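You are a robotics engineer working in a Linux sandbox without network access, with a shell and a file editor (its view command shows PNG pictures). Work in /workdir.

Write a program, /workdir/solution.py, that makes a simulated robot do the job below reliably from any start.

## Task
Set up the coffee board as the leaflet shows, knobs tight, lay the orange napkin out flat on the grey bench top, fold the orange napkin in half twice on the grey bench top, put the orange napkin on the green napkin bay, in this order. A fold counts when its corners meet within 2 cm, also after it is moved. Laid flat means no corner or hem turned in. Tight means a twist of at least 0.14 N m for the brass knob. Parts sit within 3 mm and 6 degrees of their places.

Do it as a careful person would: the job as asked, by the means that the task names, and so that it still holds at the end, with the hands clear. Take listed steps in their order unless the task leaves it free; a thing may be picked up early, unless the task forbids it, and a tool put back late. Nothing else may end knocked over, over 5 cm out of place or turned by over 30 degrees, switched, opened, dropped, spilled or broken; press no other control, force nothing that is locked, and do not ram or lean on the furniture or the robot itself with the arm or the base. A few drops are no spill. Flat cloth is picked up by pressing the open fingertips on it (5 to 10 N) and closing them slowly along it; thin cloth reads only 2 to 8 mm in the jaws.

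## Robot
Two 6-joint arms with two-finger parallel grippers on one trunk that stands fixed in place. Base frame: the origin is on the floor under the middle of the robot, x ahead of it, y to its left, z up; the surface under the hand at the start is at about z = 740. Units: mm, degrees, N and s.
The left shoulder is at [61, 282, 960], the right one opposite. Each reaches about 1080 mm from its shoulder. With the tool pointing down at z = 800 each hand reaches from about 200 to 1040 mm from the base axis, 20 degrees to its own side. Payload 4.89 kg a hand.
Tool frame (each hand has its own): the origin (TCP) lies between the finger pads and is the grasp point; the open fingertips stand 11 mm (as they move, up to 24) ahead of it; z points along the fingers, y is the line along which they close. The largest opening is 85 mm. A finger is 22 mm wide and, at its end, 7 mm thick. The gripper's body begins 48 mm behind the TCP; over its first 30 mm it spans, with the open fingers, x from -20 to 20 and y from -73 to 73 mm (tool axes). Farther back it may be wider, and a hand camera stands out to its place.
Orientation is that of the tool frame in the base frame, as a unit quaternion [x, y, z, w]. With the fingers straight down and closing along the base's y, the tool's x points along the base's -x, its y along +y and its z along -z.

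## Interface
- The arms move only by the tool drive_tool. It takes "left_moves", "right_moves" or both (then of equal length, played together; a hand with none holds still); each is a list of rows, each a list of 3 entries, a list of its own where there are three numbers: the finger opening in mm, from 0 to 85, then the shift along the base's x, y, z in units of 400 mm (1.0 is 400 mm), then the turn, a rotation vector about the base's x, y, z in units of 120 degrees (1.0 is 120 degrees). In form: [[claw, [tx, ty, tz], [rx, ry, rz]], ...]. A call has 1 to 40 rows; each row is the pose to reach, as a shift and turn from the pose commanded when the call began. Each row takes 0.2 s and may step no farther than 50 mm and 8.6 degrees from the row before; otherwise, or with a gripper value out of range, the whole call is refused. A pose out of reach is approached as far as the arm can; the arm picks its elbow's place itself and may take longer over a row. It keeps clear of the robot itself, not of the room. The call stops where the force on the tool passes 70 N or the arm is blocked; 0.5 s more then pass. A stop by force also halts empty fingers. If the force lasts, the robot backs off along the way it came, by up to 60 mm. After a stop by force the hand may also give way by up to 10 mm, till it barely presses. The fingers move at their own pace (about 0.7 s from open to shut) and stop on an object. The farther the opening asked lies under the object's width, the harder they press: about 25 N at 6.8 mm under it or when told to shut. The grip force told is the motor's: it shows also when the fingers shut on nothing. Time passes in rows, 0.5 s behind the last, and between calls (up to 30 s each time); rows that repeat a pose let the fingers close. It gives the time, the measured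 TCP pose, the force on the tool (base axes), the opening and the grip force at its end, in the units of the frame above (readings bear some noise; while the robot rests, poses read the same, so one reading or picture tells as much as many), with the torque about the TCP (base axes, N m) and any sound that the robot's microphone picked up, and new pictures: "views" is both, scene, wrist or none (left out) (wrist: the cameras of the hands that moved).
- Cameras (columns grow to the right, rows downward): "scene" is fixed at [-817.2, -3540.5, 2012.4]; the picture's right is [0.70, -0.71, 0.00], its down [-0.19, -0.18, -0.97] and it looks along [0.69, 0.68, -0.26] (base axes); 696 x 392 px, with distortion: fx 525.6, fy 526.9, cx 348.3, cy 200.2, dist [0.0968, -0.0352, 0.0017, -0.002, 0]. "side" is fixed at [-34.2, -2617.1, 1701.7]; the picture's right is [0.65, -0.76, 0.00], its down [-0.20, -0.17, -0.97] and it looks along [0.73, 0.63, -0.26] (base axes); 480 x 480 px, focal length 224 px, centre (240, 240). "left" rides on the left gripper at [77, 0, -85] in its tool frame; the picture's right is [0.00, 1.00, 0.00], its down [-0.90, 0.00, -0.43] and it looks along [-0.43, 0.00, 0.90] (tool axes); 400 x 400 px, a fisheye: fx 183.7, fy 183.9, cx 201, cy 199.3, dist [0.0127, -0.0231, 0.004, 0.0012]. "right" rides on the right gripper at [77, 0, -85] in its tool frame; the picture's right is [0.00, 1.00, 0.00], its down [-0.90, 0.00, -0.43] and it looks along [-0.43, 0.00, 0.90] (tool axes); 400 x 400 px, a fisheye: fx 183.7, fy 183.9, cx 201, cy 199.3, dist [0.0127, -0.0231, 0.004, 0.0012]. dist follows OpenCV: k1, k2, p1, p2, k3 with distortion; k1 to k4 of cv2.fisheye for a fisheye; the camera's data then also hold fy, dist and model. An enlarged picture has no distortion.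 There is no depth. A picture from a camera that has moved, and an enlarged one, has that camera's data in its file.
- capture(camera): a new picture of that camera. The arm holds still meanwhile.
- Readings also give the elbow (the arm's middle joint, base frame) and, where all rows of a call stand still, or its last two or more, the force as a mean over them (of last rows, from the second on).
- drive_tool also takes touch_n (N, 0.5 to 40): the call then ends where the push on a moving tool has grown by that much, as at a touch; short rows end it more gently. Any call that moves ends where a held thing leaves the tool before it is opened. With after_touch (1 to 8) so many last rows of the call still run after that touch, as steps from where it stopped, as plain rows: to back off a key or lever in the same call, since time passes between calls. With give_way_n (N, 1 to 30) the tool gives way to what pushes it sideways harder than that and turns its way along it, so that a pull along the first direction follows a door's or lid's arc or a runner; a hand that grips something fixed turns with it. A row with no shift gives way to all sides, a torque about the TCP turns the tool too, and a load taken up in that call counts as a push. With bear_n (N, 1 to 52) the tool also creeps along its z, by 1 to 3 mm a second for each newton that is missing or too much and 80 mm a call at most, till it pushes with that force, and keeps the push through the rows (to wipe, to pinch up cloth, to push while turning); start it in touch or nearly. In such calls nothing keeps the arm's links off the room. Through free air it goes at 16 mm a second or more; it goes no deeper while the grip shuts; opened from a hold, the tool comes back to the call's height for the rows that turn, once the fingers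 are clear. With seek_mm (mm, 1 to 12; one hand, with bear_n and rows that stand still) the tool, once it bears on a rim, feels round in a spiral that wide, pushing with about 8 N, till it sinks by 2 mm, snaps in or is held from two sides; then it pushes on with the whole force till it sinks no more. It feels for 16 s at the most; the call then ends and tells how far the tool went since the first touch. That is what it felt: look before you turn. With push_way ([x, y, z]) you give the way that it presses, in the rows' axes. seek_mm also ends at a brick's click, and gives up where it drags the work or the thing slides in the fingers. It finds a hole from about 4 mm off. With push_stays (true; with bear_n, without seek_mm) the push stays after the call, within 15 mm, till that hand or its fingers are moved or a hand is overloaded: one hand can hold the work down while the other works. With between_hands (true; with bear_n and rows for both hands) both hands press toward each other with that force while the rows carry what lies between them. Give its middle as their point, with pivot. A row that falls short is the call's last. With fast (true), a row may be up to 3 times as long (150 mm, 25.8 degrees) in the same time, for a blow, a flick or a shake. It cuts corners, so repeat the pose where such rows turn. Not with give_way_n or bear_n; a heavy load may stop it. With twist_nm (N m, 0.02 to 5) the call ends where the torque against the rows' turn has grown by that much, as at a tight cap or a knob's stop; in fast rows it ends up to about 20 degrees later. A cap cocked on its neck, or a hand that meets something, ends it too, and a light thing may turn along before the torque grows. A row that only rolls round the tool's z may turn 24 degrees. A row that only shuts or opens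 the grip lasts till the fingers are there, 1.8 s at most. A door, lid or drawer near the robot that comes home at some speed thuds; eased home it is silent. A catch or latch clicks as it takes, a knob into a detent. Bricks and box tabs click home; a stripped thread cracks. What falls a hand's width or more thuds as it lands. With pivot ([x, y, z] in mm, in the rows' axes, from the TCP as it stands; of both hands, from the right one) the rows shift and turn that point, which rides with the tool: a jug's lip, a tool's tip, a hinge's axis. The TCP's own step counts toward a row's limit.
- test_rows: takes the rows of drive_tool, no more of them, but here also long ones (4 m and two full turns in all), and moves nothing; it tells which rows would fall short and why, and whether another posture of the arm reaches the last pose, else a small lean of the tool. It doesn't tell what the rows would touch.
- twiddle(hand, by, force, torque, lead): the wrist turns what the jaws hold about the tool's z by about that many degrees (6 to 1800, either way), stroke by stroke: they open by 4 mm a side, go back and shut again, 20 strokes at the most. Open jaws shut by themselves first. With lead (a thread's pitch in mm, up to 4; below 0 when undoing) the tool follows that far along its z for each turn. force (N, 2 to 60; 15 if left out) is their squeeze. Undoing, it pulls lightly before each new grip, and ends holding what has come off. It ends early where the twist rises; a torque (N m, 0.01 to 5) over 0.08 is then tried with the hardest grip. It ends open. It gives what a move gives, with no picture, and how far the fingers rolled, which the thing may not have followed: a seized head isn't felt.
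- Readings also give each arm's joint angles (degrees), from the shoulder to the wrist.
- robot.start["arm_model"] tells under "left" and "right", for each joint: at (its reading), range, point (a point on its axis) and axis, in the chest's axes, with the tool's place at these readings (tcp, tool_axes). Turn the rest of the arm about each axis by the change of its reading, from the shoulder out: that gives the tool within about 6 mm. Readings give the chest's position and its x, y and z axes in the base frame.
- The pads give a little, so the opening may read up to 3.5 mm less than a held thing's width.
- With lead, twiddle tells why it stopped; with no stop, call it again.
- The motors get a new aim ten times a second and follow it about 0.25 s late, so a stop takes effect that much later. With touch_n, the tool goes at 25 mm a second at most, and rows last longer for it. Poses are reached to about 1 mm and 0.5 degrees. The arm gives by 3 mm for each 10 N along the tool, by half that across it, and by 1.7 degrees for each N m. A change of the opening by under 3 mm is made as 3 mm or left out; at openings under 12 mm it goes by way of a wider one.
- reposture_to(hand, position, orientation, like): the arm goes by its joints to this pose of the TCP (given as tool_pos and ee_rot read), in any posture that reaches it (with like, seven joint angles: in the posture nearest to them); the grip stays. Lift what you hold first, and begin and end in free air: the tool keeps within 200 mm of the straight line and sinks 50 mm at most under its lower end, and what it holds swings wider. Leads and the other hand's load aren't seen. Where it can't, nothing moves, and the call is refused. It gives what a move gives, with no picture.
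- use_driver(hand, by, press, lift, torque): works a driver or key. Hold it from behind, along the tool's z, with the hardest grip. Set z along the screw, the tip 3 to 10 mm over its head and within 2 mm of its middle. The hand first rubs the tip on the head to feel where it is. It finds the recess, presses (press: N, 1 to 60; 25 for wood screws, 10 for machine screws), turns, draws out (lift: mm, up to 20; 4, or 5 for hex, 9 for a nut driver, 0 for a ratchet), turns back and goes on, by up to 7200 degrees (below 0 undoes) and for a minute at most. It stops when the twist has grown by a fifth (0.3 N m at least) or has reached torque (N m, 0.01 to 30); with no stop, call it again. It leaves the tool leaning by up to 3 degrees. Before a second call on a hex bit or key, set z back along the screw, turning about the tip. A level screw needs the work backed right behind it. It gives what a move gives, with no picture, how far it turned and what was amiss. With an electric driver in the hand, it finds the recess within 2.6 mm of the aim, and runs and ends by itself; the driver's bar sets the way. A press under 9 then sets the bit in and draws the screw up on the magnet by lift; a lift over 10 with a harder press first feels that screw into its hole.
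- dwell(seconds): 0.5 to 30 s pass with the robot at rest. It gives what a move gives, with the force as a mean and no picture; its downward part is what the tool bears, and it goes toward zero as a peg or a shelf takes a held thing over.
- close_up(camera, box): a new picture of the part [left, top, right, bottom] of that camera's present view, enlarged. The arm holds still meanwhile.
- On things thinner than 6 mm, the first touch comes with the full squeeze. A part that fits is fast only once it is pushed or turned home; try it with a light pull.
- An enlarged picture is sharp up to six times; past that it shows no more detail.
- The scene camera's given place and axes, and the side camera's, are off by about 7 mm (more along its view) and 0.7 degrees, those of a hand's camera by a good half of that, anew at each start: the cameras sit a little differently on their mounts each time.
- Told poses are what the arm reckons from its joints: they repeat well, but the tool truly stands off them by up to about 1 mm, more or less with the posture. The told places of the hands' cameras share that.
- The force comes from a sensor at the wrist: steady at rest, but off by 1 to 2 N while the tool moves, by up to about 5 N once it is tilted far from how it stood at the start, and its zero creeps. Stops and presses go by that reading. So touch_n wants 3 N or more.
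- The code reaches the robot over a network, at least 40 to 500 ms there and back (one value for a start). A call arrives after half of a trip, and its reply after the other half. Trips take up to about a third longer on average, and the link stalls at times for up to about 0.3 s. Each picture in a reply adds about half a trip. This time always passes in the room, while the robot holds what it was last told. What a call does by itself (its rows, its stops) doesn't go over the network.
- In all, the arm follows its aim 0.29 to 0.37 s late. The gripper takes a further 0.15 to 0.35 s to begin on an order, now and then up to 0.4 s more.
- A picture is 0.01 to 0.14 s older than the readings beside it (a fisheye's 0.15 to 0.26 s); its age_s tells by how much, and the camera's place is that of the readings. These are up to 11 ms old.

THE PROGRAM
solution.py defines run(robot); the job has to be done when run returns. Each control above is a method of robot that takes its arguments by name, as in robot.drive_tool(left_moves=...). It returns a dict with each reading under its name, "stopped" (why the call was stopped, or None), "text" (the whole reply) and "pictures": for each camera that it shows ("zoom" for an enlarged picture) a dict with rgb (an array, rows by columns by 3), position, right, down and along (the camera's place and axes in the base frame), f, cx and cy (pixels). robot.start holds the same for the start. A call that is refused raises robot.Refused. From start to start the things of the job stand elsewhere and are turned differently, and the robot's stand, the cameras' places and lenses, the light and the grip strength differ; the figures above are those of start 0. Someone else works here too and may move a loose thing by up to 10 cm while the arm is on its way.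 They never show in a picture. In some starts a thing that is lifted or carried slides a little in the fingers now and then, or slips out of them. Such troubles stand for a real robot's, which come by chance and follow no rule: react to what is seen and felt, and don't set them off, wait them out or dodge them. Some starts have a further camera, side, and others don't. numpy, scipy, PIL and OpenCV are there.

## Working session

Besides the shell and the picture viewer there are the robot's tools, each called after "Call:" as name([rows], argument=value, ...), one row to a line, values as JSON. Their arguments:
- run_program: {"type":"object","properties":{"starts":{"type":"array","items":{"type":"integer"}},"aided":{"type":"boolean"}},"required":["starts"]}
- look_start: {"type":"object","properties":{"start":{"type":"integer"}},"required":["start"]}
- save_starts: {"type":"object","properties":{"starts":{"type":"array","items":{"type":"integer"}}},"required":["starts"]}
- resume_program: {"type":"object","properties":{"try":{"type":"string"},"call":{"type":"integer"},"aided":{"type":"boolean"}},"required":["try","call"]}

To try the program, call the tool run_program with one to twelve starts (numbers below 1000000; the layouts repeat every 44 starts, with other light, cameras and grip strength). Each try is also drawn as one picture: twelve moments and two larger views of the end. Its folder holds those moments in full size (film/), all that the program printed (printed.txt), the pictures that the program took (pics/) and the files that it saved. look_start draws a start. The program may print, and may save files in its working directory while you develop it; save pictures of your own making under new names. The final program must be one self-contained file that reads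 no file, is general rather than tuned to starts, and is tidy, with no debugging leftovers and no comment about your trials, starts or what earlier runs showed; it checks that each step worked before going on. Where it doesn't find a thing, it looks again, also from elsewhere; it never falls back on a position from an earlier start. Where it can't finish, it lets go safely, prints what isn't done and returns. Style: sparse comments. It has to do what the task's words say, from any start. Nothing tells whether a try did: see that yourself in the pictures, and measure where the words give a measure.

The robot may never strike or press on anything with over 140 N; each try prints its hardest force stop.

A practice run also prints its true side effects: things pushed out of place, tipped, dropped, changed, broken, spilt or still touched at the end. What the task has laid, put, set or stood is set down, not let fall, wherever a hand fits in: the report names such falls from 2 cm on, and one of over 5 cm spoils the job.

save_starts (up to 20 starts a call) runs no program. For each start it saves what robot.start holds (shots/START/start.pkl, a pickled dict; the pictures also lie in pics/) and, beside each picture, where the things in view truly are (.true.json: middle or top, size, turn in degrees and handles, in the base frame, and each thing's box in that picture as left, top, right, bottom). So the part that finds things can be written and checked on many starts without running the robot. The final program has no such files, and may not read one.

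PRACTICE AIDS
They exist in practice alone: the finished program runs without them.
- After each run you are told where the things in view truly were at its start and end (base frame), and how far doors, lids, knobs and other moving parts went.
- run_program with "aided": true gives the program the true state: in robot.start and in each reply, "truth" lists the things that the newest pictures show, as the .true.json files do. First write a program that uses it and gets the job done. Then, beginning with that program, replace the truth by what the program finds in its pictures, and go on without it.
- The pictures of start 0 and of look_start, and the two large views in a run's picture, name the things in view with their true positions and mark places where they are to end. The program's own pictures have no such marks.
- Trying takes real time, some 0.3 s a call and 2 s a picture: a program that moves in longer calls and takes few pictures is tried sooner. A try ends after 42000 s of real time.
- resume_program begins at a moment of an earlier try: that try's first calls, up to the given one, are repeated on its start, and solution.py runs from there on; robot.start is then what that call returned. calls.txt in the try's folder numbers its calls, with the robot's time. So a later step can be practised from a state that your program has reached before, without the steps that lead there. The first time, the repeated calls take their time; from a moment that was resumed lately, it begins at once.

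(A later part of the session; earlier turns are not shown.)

View /workdir/dev/m.png

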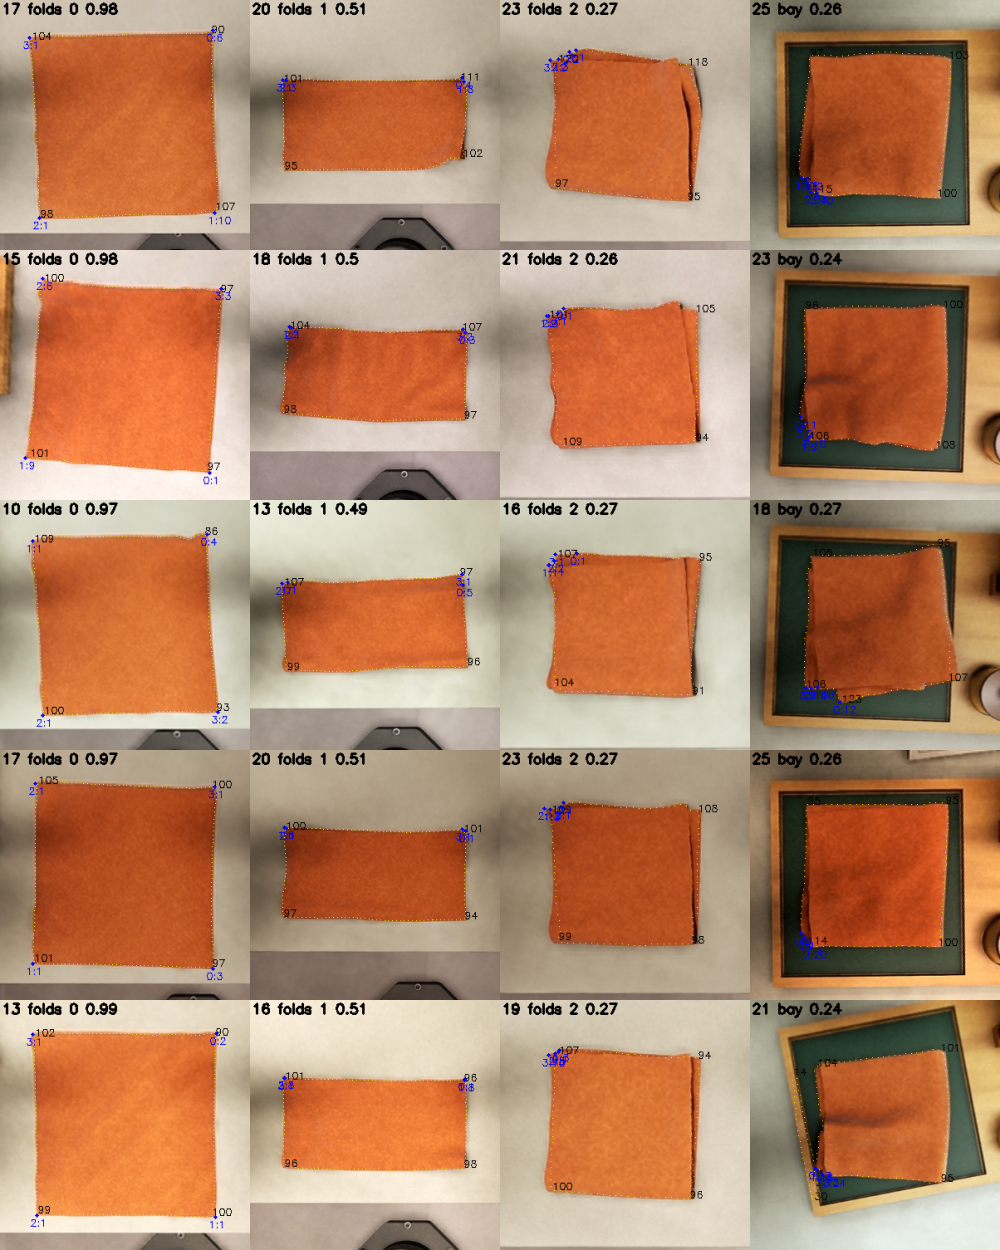

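```bash
cd /workdir && wc -l src/*.py && cat dev/mk.sh dev/full.py dev/naph.py
```

```text
   218 src/a_core.py
   161 src/b_view.py
   178 src/c_fit.py
   180 src/d_things.py
   239 src/e_scene.py
    96 src/f_moves.py
   143 src/f_search.py
   441 src/g_board.py
   314 src/h_cloth.py
   377 src/i_napkin.py
    48 src/j_job.py
  2395 total
#!/bin/bash
# usage: mk.sh experiment.py  -> solution.py = src + dev helpers + experiment
cd /workdir; cat src/*.py dev/devhead.py "$@" > solution.py; python3 -c "import ast;ast.parse(open('/workdir/solution.py').read())"; date
import traceback
_run=run
def run(robot):
    _CAP[0]=1700
    try: _run(robot)
    except Exception as e: log('CRASH',traceback.format_exc()[-900:] if not isinstance(e,Capped) else 'capped')
# ---- napkin dev helpers
_S=[0]
def _nap(scene):
    t=true(scene.bot,'orange napkin')
    return (np.array(t[0]['own_corners'],float),t[0]) if t else (None,None)
def _fmt(A): return str(np.round(A).astype(int).tolist()).replace(' ','')
def sketch(scene,sheet,tag,marks=()):
    C,t=_nap(scene); v=sheet.views[-1]; r=max(110,sheet.size.max()/2+50) if tag!='far' else 200; g=Grid.around(sheet.place.pos,r,r/150)
    im=v.sample(v.project(g.points(sheet.level)))[:301,:301][::-1,::-1,::-1].astype(np.uint8).copy()
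    px=lambda p:tuple(int(x) for x in 300-g.cells(p)[::-1])
    for p in sheet.outline[::3]: cv2.circle(im,px(p),0,(0,255,255),-1)
    for k,a in zip(*sheet.tips()): cv2.putText(im,str(int(a)),px(sheet.outline[k]),0,.4,(0,0,0))
    for p in marks: cv2.circle(im,px(p),5,(0,255,0),2)
    txt=f'{tag} sh {sheet.share:.2f} size {_fmt(sheet.size)} yaw {sheet.place.yaw:.0f} at {_fmt(sheet.place.pos[:2])} sq {_fmt(sheet.squareness())}'
    if C is not None:
        for i,p in enumerate(C):
            q=px(v.lift(v.project(p),sheet.level)); cv2.circle(im,q,2,(255,0,0),-1); cv2.putText(im,f'{i}:{int(p[2]-740)}',(q[0]-8,q[1]+13),0,.4,(255,0,0))
        txt+=f" | open {t['lies_open']} "+_state(C,t)
    _S[0]+=1
    if tag not in('round','far'): log(f's{_S[0]} t{int(scene.bot.now["time"])} c{_N[0]}',txt)
    cv2.putText(im,f"{_S[0]} {tag} {t['lies_open'] if t else round(sheet.share,2)}",(2,16),0,.55,(0,0,0),2); cv2.imwrite(f's{_S[0]:02d}_{tag.split()[0]}.png',im)
    if tag not in('round','lined'):
        for w in sheet.views: keep('sheet_'+tag.split()[0],w,C)
def _state(C,t):
    d=norm(C[:,None]-C)
    if d.max()<70: return f'SPREAD {d.max():.0f} xy {norm((C[:,None]-C)[...,:2]).max():.0f} '+_fmt(C-at(C.mean(0),740))+_fmt(C.mean(0)[:2])+f" top {t['top_z']-740:.0f}"
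    s=norm(C-np.roll(C,-1,0))
    for k in (0,1):
        if max(s[k],s[k+2])<70: return 'PAIRS '+' '.join(_fmt((lambda a,b:a-b if a[2]>b[2] else b-a)(C[i],C[(i+1)%4]))+f'={s[i]:.0f}' for i in sorted((k,k+2),key=lambda i:-C[i,1]))+f" top {t['top_z']-740:.0f}"
    return f'sides {_fmt(s)} diag {d[0,2]:.0f} {d[1,3]:.0f} z {_fmt(C[:,2]-740)}'
def held(scene,tag):
    C,t=_nap(scene)
    if C is None: return
    hs=[h for h in scene.bot.hands if h.claw==0 and h.width>.7]
    rel=[_fmt(frame(*h.turn[:2]).inv().apply(C[norm(C-h.pos).argmin()]-h.pos)-tip(0)*UP)+f'#{norm(C-h.pos).argmin()}' for h in hs]
    log('  ',tag,f'c{_N[0]}',*rel,[h.width for h in hs],_state(C,t))
def judge(scene,tag,corners):
    C,t=_nap(scene)
    if C is not None: log('  ',tag,'x',_fmt(corners[:,0]-scene.front-4),'true-est',*[_fmt(C[norm(C-c)<max(25,norm(C-c).min()+.1)]-c) for c in corners])
class Capped(Exception): pass
_CAP=[1e9]; _trace0=trace
def trace(bot,name,args,reply):
    _trace0(bot,name,args,reply)
    if bot.now['time']>_CAP[0]: log('CAPPED'); raise Capped()
def board_done(sc):
    b=sc.bot; log('BOARD DONE',b.now['time'],f'c{_N[0]}'); _CAP[0]=b.now['time']+_NAPCAP
    log('STATE',repr(dict(things=[(t.kind.name,t.place.pos.round(2).tolist(),round(float(t.place.yaw),2)) for t in sc.things],fronts=[float(sc.front)],hands=[(h.mount.round(3).tolist(),h.white.tolist()) for h in b.hands])))
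_NAPCAP=1500
```

```bash
cd /workdir && cat src/i_napkin.py
```

```text
# ---------------------------------------------------------------- laying the napkin flat

def workplace(scene):
    """The middle of the bare bench beside the board, where both hands reach."""
    return np.array([scene.front + 165, scene.one(BOARD).place.pos[1] - 390, BENCH])


def nip(sheet, index, other, hand):
    """Point and yaw for a pinch with one finger on this tip of the outline and one as near as may be on the hem."""
    line = sheet.outline
    inward = unit(sum(unit(line[(index + by) % len(line)] - line[index]) for by in (-12, -7, 7, 12)))
    outer = line[index] + 11 * inward
    turns = np.arange(-75, 76, 5.0)
    bearings = heading(line[other] - line[index]) + turns
    firm = np.min([sheet.depth(outer + by * way(bearings)) for by in (25, 47)], 0)
    cramped = np.maximum(84 + 23.5 * np.cos(np.radians(turns)) - norm(line[other] - line[index]) / 2, 0)
    bearing = bearings[(np.minimum(firm, 9) - np.abs(turns) / 12 - cramped / 2).argmax()]
    return outer + 23.5 * way(bearing), wrap(bearing + 90 * hand.side)


def choose_hem(sheet, tried, chance):
    """The two tips of the outline that most likely end one hem, the left one first."""
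    line, (index, angles), options = sheet.outline, sheet.tips(), []
    for (a, angle_a), (b, angle_b) in itertools.permutations(zip(index, angles), 2):
        steps, chord = (b - a) % len(line), norm(line[a] - line[b])
        length = norm(np.diff(line[np.linspace(a, a + steps, 9).astype(int) % len(line)], axis=0)).sum()
        between = angles[((index - a) % len(line) > 0) & ((index - a) % len(line) < steps)]
        cost = (max(angle_a - 95, 0) + max(angle_b - 95, 0)) / 25 + np.maximum(135 - between, 0).sum() / 30
        cost += max(length - 285, 0) / 25 + max(255 - length, 0) / 60 + (length - chord) / 50
        cost += 1.5 * all(norm(tried - line[k]).min() < 55 for k in (a, b)) + max(205 - chord, 0) / 12
        cost += np.interp(sheet.share, (0.4, 0.8), (0.2, 4)) * (abs(line[a, 1] - line[b, 1]) < 0.43 * chord)
        options.append((cost + chance.uniform(0, 0.4), *sorted((a, b), key=lambda k: -line[k, 1])))
    if not options:
        raise Trouble("the napkin shows no corners")
    log('  hem', [(round(float(c), 1), line[a, :2].astype(int).tolist(), line[b, :2].astype(int).tolist()) for c, a, b in sorted(options)[:2]])  #dev
    return min(options)[1:]


def roomy(scene, pins, opening):
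    """Whether both hands can stand upright on these points together."""
    poses = {hand: (fingertips(point, 4), (yaw, 0)) for hand, (point, yaw) in pins.items()}
    return hands_apart(poses, opening) > 0 and all(
        hand.reaches(pos + 60 * UP, turn) and pos[0] > scene.front + 14 and scene.crowding(body(hand, pos, turn, opening)) < 0.9
        for hand, (pos, turn) in poses.items())


def farthest(scene, ys, height):
    """How far ahead both hands can hold the napkin at this height."""
    x = scene.front + 295
    while not all(hand.reaches(fingertips((x, y), height), (0, 0)) for hand, y in zip(scene.bot.hands, ys)) and x > 600:
        x -= 5
    return x


def lay_out(scene, sheet, tried, chance):
    """Lifts the napkin by two of its tips, draws it tight and lays it down trailing; tells where the tips now lie."""
    bot, front = scene.bot, scene.front
    ends = choose_hem(sheet, tried, chance)
    nips = {hand: nip(sheet, end, other, hand) for hand, end, other in zip(bot.hands, ends, ends[::-1])}
    left, right = sheet.outline[list(ends)]
    facing = heading(left - right) - 90
    ahead = (sheet.middle - left) @ way(facing) > 0
    sketch(scene, sheet, 'round', [point for point, _ in nips.values()])  #dev
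    if abs(facing) > 65 or not roomy(scene, nips, 40):
        goal = workplace(scene)
        squared = {hand: (goal + spin(-facing).apply(point - sheet.middle), yaw - facing) for hand, (point, yaw) in nips.items()}
        if norm(goal - sheet.middle) < 120 and not roomy(scene, squared, 44):
            hand = bot.hands[sheet.angles(24)[list(ends)].argmin()]
            pinch(scene, {hand: nips[hand]}, 40)
            put_down(scene)
            return np.zeros((1, 3))
        slide(scene, sheet, sheet.middle, goal, -facing)
        return goal + spin(-facing).apply(tried - sheet.middle)
    pinch(scene, nips, 40)
    for hand in [hand for hand in bot.hands if not has_cloth(hand)]:
        point, yaw = nips[hand]
        point = point + 8 * unit(sheet.middle - point)
        if hands_apart({hand: (fingertips(point), (yaw, 0)), hand.other: (hand.other.pos, hand.other.turn)}, 28) > 0:
            pinch(scene, {hand: (point, yaw)}, 56)
    check_cloth(bot.hands)
    held(scene, 'pinched')  #dev
    middle, left_y = (bot.left.pos + bot.right.pos) / 2, workplace(scene)[1] + 100
    apart = norm((bot.left.pos - bot.right.pos)[:2])
    y = left_y - max(apart / 2, 130)
    carry(bot, [(min(middle[0], front + 200), min(middle[1], y), 150), (front + 150, y, 310)])
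    apart += tauten(bot, 360 - apart)
    check_cloth(bot.hands)
    y, ys = left_y - apart / 2, (left_y, left_y - apart)
    if ahead:
        x = farthest(scene, ys, 255)
        carry(bot, [(x - 30, y, 300), (x, y, 255), (x, y, 255), (front + 40, y, 3)], step=25)
    else:
        x = farthest(scene, ys, 3)
        carry(bot, [(front - 40, y, 310), (front - 40, y, 130), (front + 50, y, 50), (x - 50, y, 20), (x, y, 3)], step=30)
    held(scene, 'laid')  #dev
    claws = [0] * 3 + [12] * 2 + list(range(16, 41, 4)) + [40] * 2
    bear({hand: [(claw, way(hand.turn[0] + 90 * hand.side) * claw / 2, 0) for claw in claws] for hand in bot.hands}, 4)
    lift_off(bot.hands)
    scene.napkin = at((workplace(scene)[0], y), BENCH)
    return np.array([at(hand.pos + [0, 15 * hand.side, 0], BENCH) for hand in bot.hands])


def span(ends):
    return norm((ends[0] - ends[1])[:2])


def stretch(scene, sheet, ends, length, turn=False):
    """Draws two corners apart, which takes out ripples and skew; if asked, then turns the napkin clockwise by a quarter."""
    ends = np.array([at(end, BENCH) for end in ends])
    middle, points = ends.mean(0), ends + 22 * unit(sheet.middle - ends)
    gain = unit(ends - ends[::-1]) * np.clip((length - span(ends)) / 2, 4, 28)
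    angle, shift = (-90 - sheet.place.yaw, workplace(scene) - [0, 15, 0] - middle) if turn else (0.0, np.zeros(3))
    steps = [(s, 0.0) for s in ramp(norm(gain[0]) / 4)[:-2]] + [(1.0, s) for s in ramp(24)[3:] if turn or s == 1]
    paths = [[middle + s * shift + spin(s * angle).apply(point + drawn * own - middle) for drawn, s in steps]
             for point, own in zip(points, gain)]
    turns = [s * angle for _, s in steps]
    if abs(sheet.place.yaw) < 25 and all(roomy(scene, {hand: (path[k], turns[k] - angle / 2) for hand, path in zip(scene.bot.hands, paths)}, 16)
                                         for k in range(0, len(steps), 4)):
        pull(scene, paths, turns)
        scene.napkin = middle + shift
        return True
    slide(scene, sheet, sheet.middle, workplace(scene) - [0, 15, 0], -sheet.place.yaw)
    return False


def look_on_bench(scene, reach=240):
    """Looks at the napkin, after drawing it back if it hangs over the bench's edge."""
    for _ in range(4):
        sheet = look(scene, reach)
        if not sheet.overhangs:
            break
        slide(scene, sheet, sheet.middle, sheet.middle + [65, 0, 0])
    return sheet


def faults(sheet, corners):
    """By how many mm the hems and corners, and the diagonals, fall short of a flat napkin's."""
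    sides, diagonals = norm((corners - np.roll(corners, 1, 0))[:, :2]), norm((corners[:2] - corners[2:])[:, :2])
    log('   est', sides.round(), diagonals.round(), sheet.chamfers().round())  #dev
    return max(260 - sides.min(), sheet.chamfers().max() - 7.5, 200 * (0.95 - sheet.share)), 368 - diagonals.min()


def flatten(scene):
    """Lays the napkin out until it shows four corners, then stretches it and wipes out one hem after another."""
    tried, chance = np.zeros((1, 3)), np.random.default_rng(int(scene.bot.now["time"]))
    touches, stalls, turned, drawn = 0, 0, False, False
    for attempt in range(70):
        try:
            sheet = look_on_bench(scene)
            side, angle = sheet.squareness()
            sketch(scene, sheet, 'look')  #dev
            if sheet.share > 0.68 and side > 190 and angle < 150:
                corners = sheet.corners()
                tucked, skewed = np.array(faults(sheet, corners)) > max(attempt - 32, 0) / 4
                if not tucked and not skewed:
                    return
                if touches < 14 and (touches or sheet.share > 0.84 or stalls > 1):
                    hem = min([0, 3], [1, 2], key=lambda pair: span(corners[pair]))
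                    if touches and not drawn and span(corners[hem]) < 258 and sheet.chamfers()[hem].max() < 7.5:
                        stretch(scene, sheet, corners[hem], SIDE + 8)
                        drawn = True
                    elif turned and tucked and abs(sheet.place.yaw) < 15:
                        wipe_hem(scene, sheet)
                        turned = False
                    elif tucked and touches:
                        turned, drawn = stretch(scene, sheet, corners[::2], SIDE * 2 ** 0.5, True), False
                    else:
                        stretch(scene, sheet, min(corners[::2], corners[1::2], key=span), SIDE * 2 ** 0.5)
                    touches, tried = touches + 1, np.zeros((1, 3))
                    continue
                stalls += 1
            touches, turned, drawn, tried = 0, False, False, lay_out(scene, sheet, tried, chance)
        except Trouble as trouble:
            log(' trouble', trouble)  #dev
            put_down(scene)
    raise Lost("the napkin would not lie flat")


def put_down(scene):
    """Lays whatever of the napkin one hand still holds out lengthwise, and gets the hands clear."""
    holding = [hand for hand in scene.bot.hands if has_cloth(hand)][-1:]
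    for hand in [hand for hand in scene.bot.hands if hand not in holding]:
        hand.go((None, None, max(hand.claw, 30)), (None,), (None,), (None,))
        below = hand.pos[0] < scene.front + 20 and hand.pos[2] < BENCH + 60
        back = hand.pos + ([-15, 60 * hand.side, 0] if below else [0, 25 * hand.side, 0] - hand.rot.apply(50 * UP))
        hand.go((back,), (at(back, max(back[2], 900)),), (at(back, max(back[2], 960)), (0, 0, 0)), step=25)
    for hand in holding:
        scene.napkin = workplace(scene)
        hand.go((at(hand.pos, max(hand.pos[2], 900)), (0, 0, 0)))
        hand.go((within_reach(hand, fingertips(hand.pos, 400), (0, 0)),))
        park(scene, hand.other)
        hand.go(*[(within_reach(hand, fingertips(scene.napkin + [x, y * hand.side, 0], height), (0, 0)),)
                  for x, y, height in ((-115, -150, 400), (-115, -150, 345), (110, 100, 12))],
                (None, None, 30), (None,), (None,), (None,), step=35)
        hand.go((hand.pos + 100 * UP,), step=20)


# ---------------------------------------------------------------- folding and stowing it

def folding_line(scene):
    """The y at which the napkin can be folded without the left arm coming near the coffee things."""
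    left, board = scene.bot.left, scene.one(BOARD).place.pos[1]
    for y in np.arange(board - 480, board - 601, -10):
        pos, turn, _ = sidelong(left, (scene.front + 185, y + 110), 17, 1)
        if min(arm_room(scene, left, pos - frame(*turn).apply(back * UP), turn) for back in (0, 50)) > 8:
            break
    return y


def has_folds(sheet, count):
    """Whether the outline is that of a napkin neatly folded so many times."""
    sizes = np.sort(sheet.size) - [(SIDE, SIDE), (SIDE / 2, SIDE), (SIDE / 2, SIDE / 2)][count]
    return (np.abs(sizes) < 18).all() and sheet.share * SIDE ** 2 > 0.84 * sheet.size.prod()


def offer(scene, sheet, folds, hems, y):
    """Turns the loose corners the given way and slides the near ones over the bench's edge; tells where all four lie."""
    for attempt in range(5):
        scene.hems = hems + sheet.place.yaw + 90 * round((scene.hems - hems - sheet.place.yaw) / 90) if folds else sheet.place.yaw
        turn = wrap(hems - scene.hems)
        depth = sheet.size[round((turn + sheet.place.yaw) / 90) % 2]
        goal = at((scene.front + 28 + depth / 2, y), BENCH)
        if abs(turn) < 3 + attempt and (np.abs(goal - sheet.place.pos) < (30, 15, 1)).all():
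            break
        slide(scene, sheet, sheet.place.pos, goal, turn)
        sheet = look_on_bench(scene, (240, 200, 160)[folds])
        sketch(scene, sheet, 'lined')  #dev
        if not has_folds(sheet, folds):
            raise Trouble("the napkin lost its shape on the way")
    corners = sheet.corners()
    shift = [scene.front - 18 - corners[[0] if folds == 2 else [0, 3], 0].mean(), 0, 0]
    slide(scene, sheet, sheet.place.pos, sheet.place.pos + shift, -np.clip(sheet.place.yaw, -4, 4))
    corners = sheet.place.pos + shift + spin(-np.clip(sheet.place.yaw, -4, 4)).apply(corners - sheet.place.pos)
    judge(scene, 'edge', corners)  #dev
    return corners


def far_corners(scene, expected):
    """Where the far corners lie, as seen by the hands that hold the near ones."""
    area = np.concatenate([ring(corner, 70, 8) for corner in expected])
    sheet = Sheet(scene, [close_up(hand, area) for hand in scene.bot.hands], expected.mean(0), 230)
    corners = np.array([sheet.corner(guess, outward) for guess, outward in zip(expected, unit(QUARTERS[1:3]))])
    sketch(scene, sheet, 'far', corners)  #dev
    judge(scene, 'expected', expected)  #dev
    judge(scene, 'far', corners)  #dev
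    return corners


def fold(scene, sheet, folds):
    """Takes the near corners by their faces and turns them over onto the far ones."""
    hands = scene.bot.hands
    corners = offer(scene, sheet, folds, 90 * folds, folding_line(scene) + 64 * folds)
    near, far = corners[[0, 3]], corners[[1, 2]]
    tips = np.array(list(scoop(scene, dict(zip(hands, near)), 26 - 2 * folds).values()))
    held(scene, 'scooped')  #dev
    beyond = (near - tips) * [-1, 1, 0] + [4 + 3 * folds, -6 * folds, 0]
    tips[:, 1] -= np.array([1.5, -1.5]) * (1 + folds)

    def swing(spots, stops, step=25):
        move({hand: [sidelong(hand, spot + [x, 0, 0], height, flip) for x, height, flip in stops] + [(None,)]
              for hand, spot in zip(hands, spots)}, step=step)
        check_cloth(hands)

    def landing(far):
        spots = far - beyond
        spots[:, 1] -= np.array([0.5, -0.5]) * max((spots - tips)[0, 1] - (spots - tips)[1, 1] - 4, 0)
        return spots * [1, 1, 0]

    swing(tips, [(0, 40, 0.08), (2, 90, 0.25), (2, 130, 0.44)])
    far = np.array([at(corner, BENCH) for corner in far]) - [58 + 18 * folds, 0, 0]
    swing(landing(far), [(-95, 118, 0.61), (-65, 100, 0.72)], 16)
    far = far_corners(scene, far)
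    spots = landing(far)
    swing(spots, [(-45, 82, 0.78), (-12, 40, 0.94), (-3, 24, 1), (0, 17, 1)], 16)
    held(scene, 'placed')  #dev
    move({hand: [sidelong(hand, spot, 17, 1, 18)] * 4 for hand, spot in zip(hands, spots)})
    draw_back(hands)
    scene.napkin, scene.hems = at(far.mean(0) - [65, 0, 0], BENCH), 45.0 * folds
    held(scene, 'free')  #dev


def hanging(point, rise, reach=168.0):
    """The stop that holds the folded napkin's diagonal at this rise over the point that its closed corner lies on."""
    diagonal = way(-45)
    rot = Rot.from_rotvec(np.cross(UP, diagonal) * np.interp(rise, (5, 90), (45, 88)), degrees=True) * frame(-76, 90, -90)
    fingers = rot.apply(UP)
    turn = (heading(fingers), np.degrees(np.arccos(-fingers[2])))
    roll = heading((frame(*turn).inv() * rot).apply([1, 0, 0]))
    pad = point + reach * (UP * np.sin(np.radians(rise)) - diagonal * np.cos(np.radians(rise))) + 14 * way(-135)
    return pad - tip(0) * fingers, (*turn, wrap(roll + 90) - 90)


def stow(scene, sheet):
    """Carries the folded napkin by its four loose corners and lays it in the bay."""
    hand, board = scene.bot.left, scene.one(BOARD)
    corners = offer(scene, sheet, 2, 135, workplace(scene)[1])
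    length = norm((corners[0] - corners[2])[:2])
    scoop(scene, {hand: corners[0]}, 28)
    held(scene, 'scooped')  #dev
    start, reach = at(corners[0] + length * way(-45), BENCH), length - 24
    end = board.place.world(BAY) + length / 2 * way(-45) + [13, -15, 0]
    over = at((scene.front + 70, end[1]), BENCH + 90)
    move({hand: [hanging(start, rise, reach) for rise in (10, 25, 45, 65, 80)] + [hanging(start + 80 * UP, 80, reach)]}, step=22)
    check_cloth([hand])
    held(scene, 'hanging')  #dev
    move({hand: [hanging(point, 80, reach) for point in (over, end + 80 * UP, end + 20 * UP)] + [(None,)] * 3}, step=35)
    check_cloth([hand])
    move({hand: [hanging(end + drag * way(-45), rise, reach) for rise, drag in ((72, 12), (55, 12), (38, 9), (20, 5), (5, 0))]
          + [(None,)]}, step=14)
    held(scene, 'placed')  #dev
    move({hand: [(hand.pos + 7 * UP, None, 20)] + [(None,)] * 3})
    draw_back([hand])
    held(scene, 'free')  #dev


def look_in_bay(scene):
    hand, board = scene.bot.left, scene.one(BOARD)
    look_over(scene, hand, board.place.world(BAY), z=1000)
    sheet = Sheet(scene, [close_up(hand, ring(board.place.world(BAY), 135))], board.place.world(BAY), 140, board)
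    sketch(scene, sheet, 'bay')  #dev
    log('  bay', board.place.local(sheet.place.pos) - BAY, sheet.overhangs)  #dev
    return sheet


def press_corners(scene, sheet):
    """Presses the loose corners down, which curl up where the pads held them."""
    hand, outward = scene.bot.left, way(135 + sheet.place.yaw)
    touch_down(scene, {hand: (sheet.outline[(sheet.outline @ outward).argmax()] - 22 * outward, -45)}, 16, level=12)
    bear({hand: [(16, np.zeros(3), 0)] * 4}, 5)
    lift_off([hand])
    held(scene, 'pressed')  #dev


def lies_in_bay(scene, sheet):
    return has_folds(sheet, 2) and sheet.size.max() < 151 and norm((scene.one(BOARD).place.local(sheet.place.pos) - BAY)[:2]) < 22


def fetch_back(scene, sheet):
    """Takes a napkin that lies badly in the bay back to the bench."""
    hand, bay = scene.bot.left, scene.one(BOARD).place.world(BAY)
    spots = sheet.grid.points(BENCH)[sheet.mask]
    spot = spots[(np.minimum(sheet.depth(spots), 32) - norm(spots - bay - [0, 30, 0]) / 4).argmax()]
    pinch(scene, {hand: (spot, 0)}, 56, 16)
    put_down(scene)


def fold_and_stow(scene):
    """Each step begins with a look; a napkin that has lost its shape is laid flat anew."""
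    scene.napkin, folds = scene.cloth.mean(0) if len(scene.cloth) else workplace(scene), None
    for _ in range(18):
        try:
            if folds == 3:
                folds, sheet = None, look_in_bay(scene)
                if lies_in_bay(scene, sheet):
                    press_corners(scene, sheet)
                    sheet = look_in_bay(scene)
                if lies_in_bay(scene, sheet):
                    return
                fetch_back(scene, sheet)
            if folds is None:
                flatten(scene)
                log('FLAT', scene.bot.now['time'])  #dev
                folds = 0
            sheet = look_on_bench(scene, (240, 200, 160)[folds])
            sketch(scene, sheet, f'folds {folds}')  #dev
            if not has_folds(sheet, folds):
                folds = None
                continue
            if folds == 2:
                stow(scene, sheet)
            else:
                fold(scene, sheet, folds)
            folds += 1
        except Trouble as trouble:
            log(' trouble', trouble)  #dev
            put_down(scene)
    raise Lost("the napkin could not be folded neatly")
```

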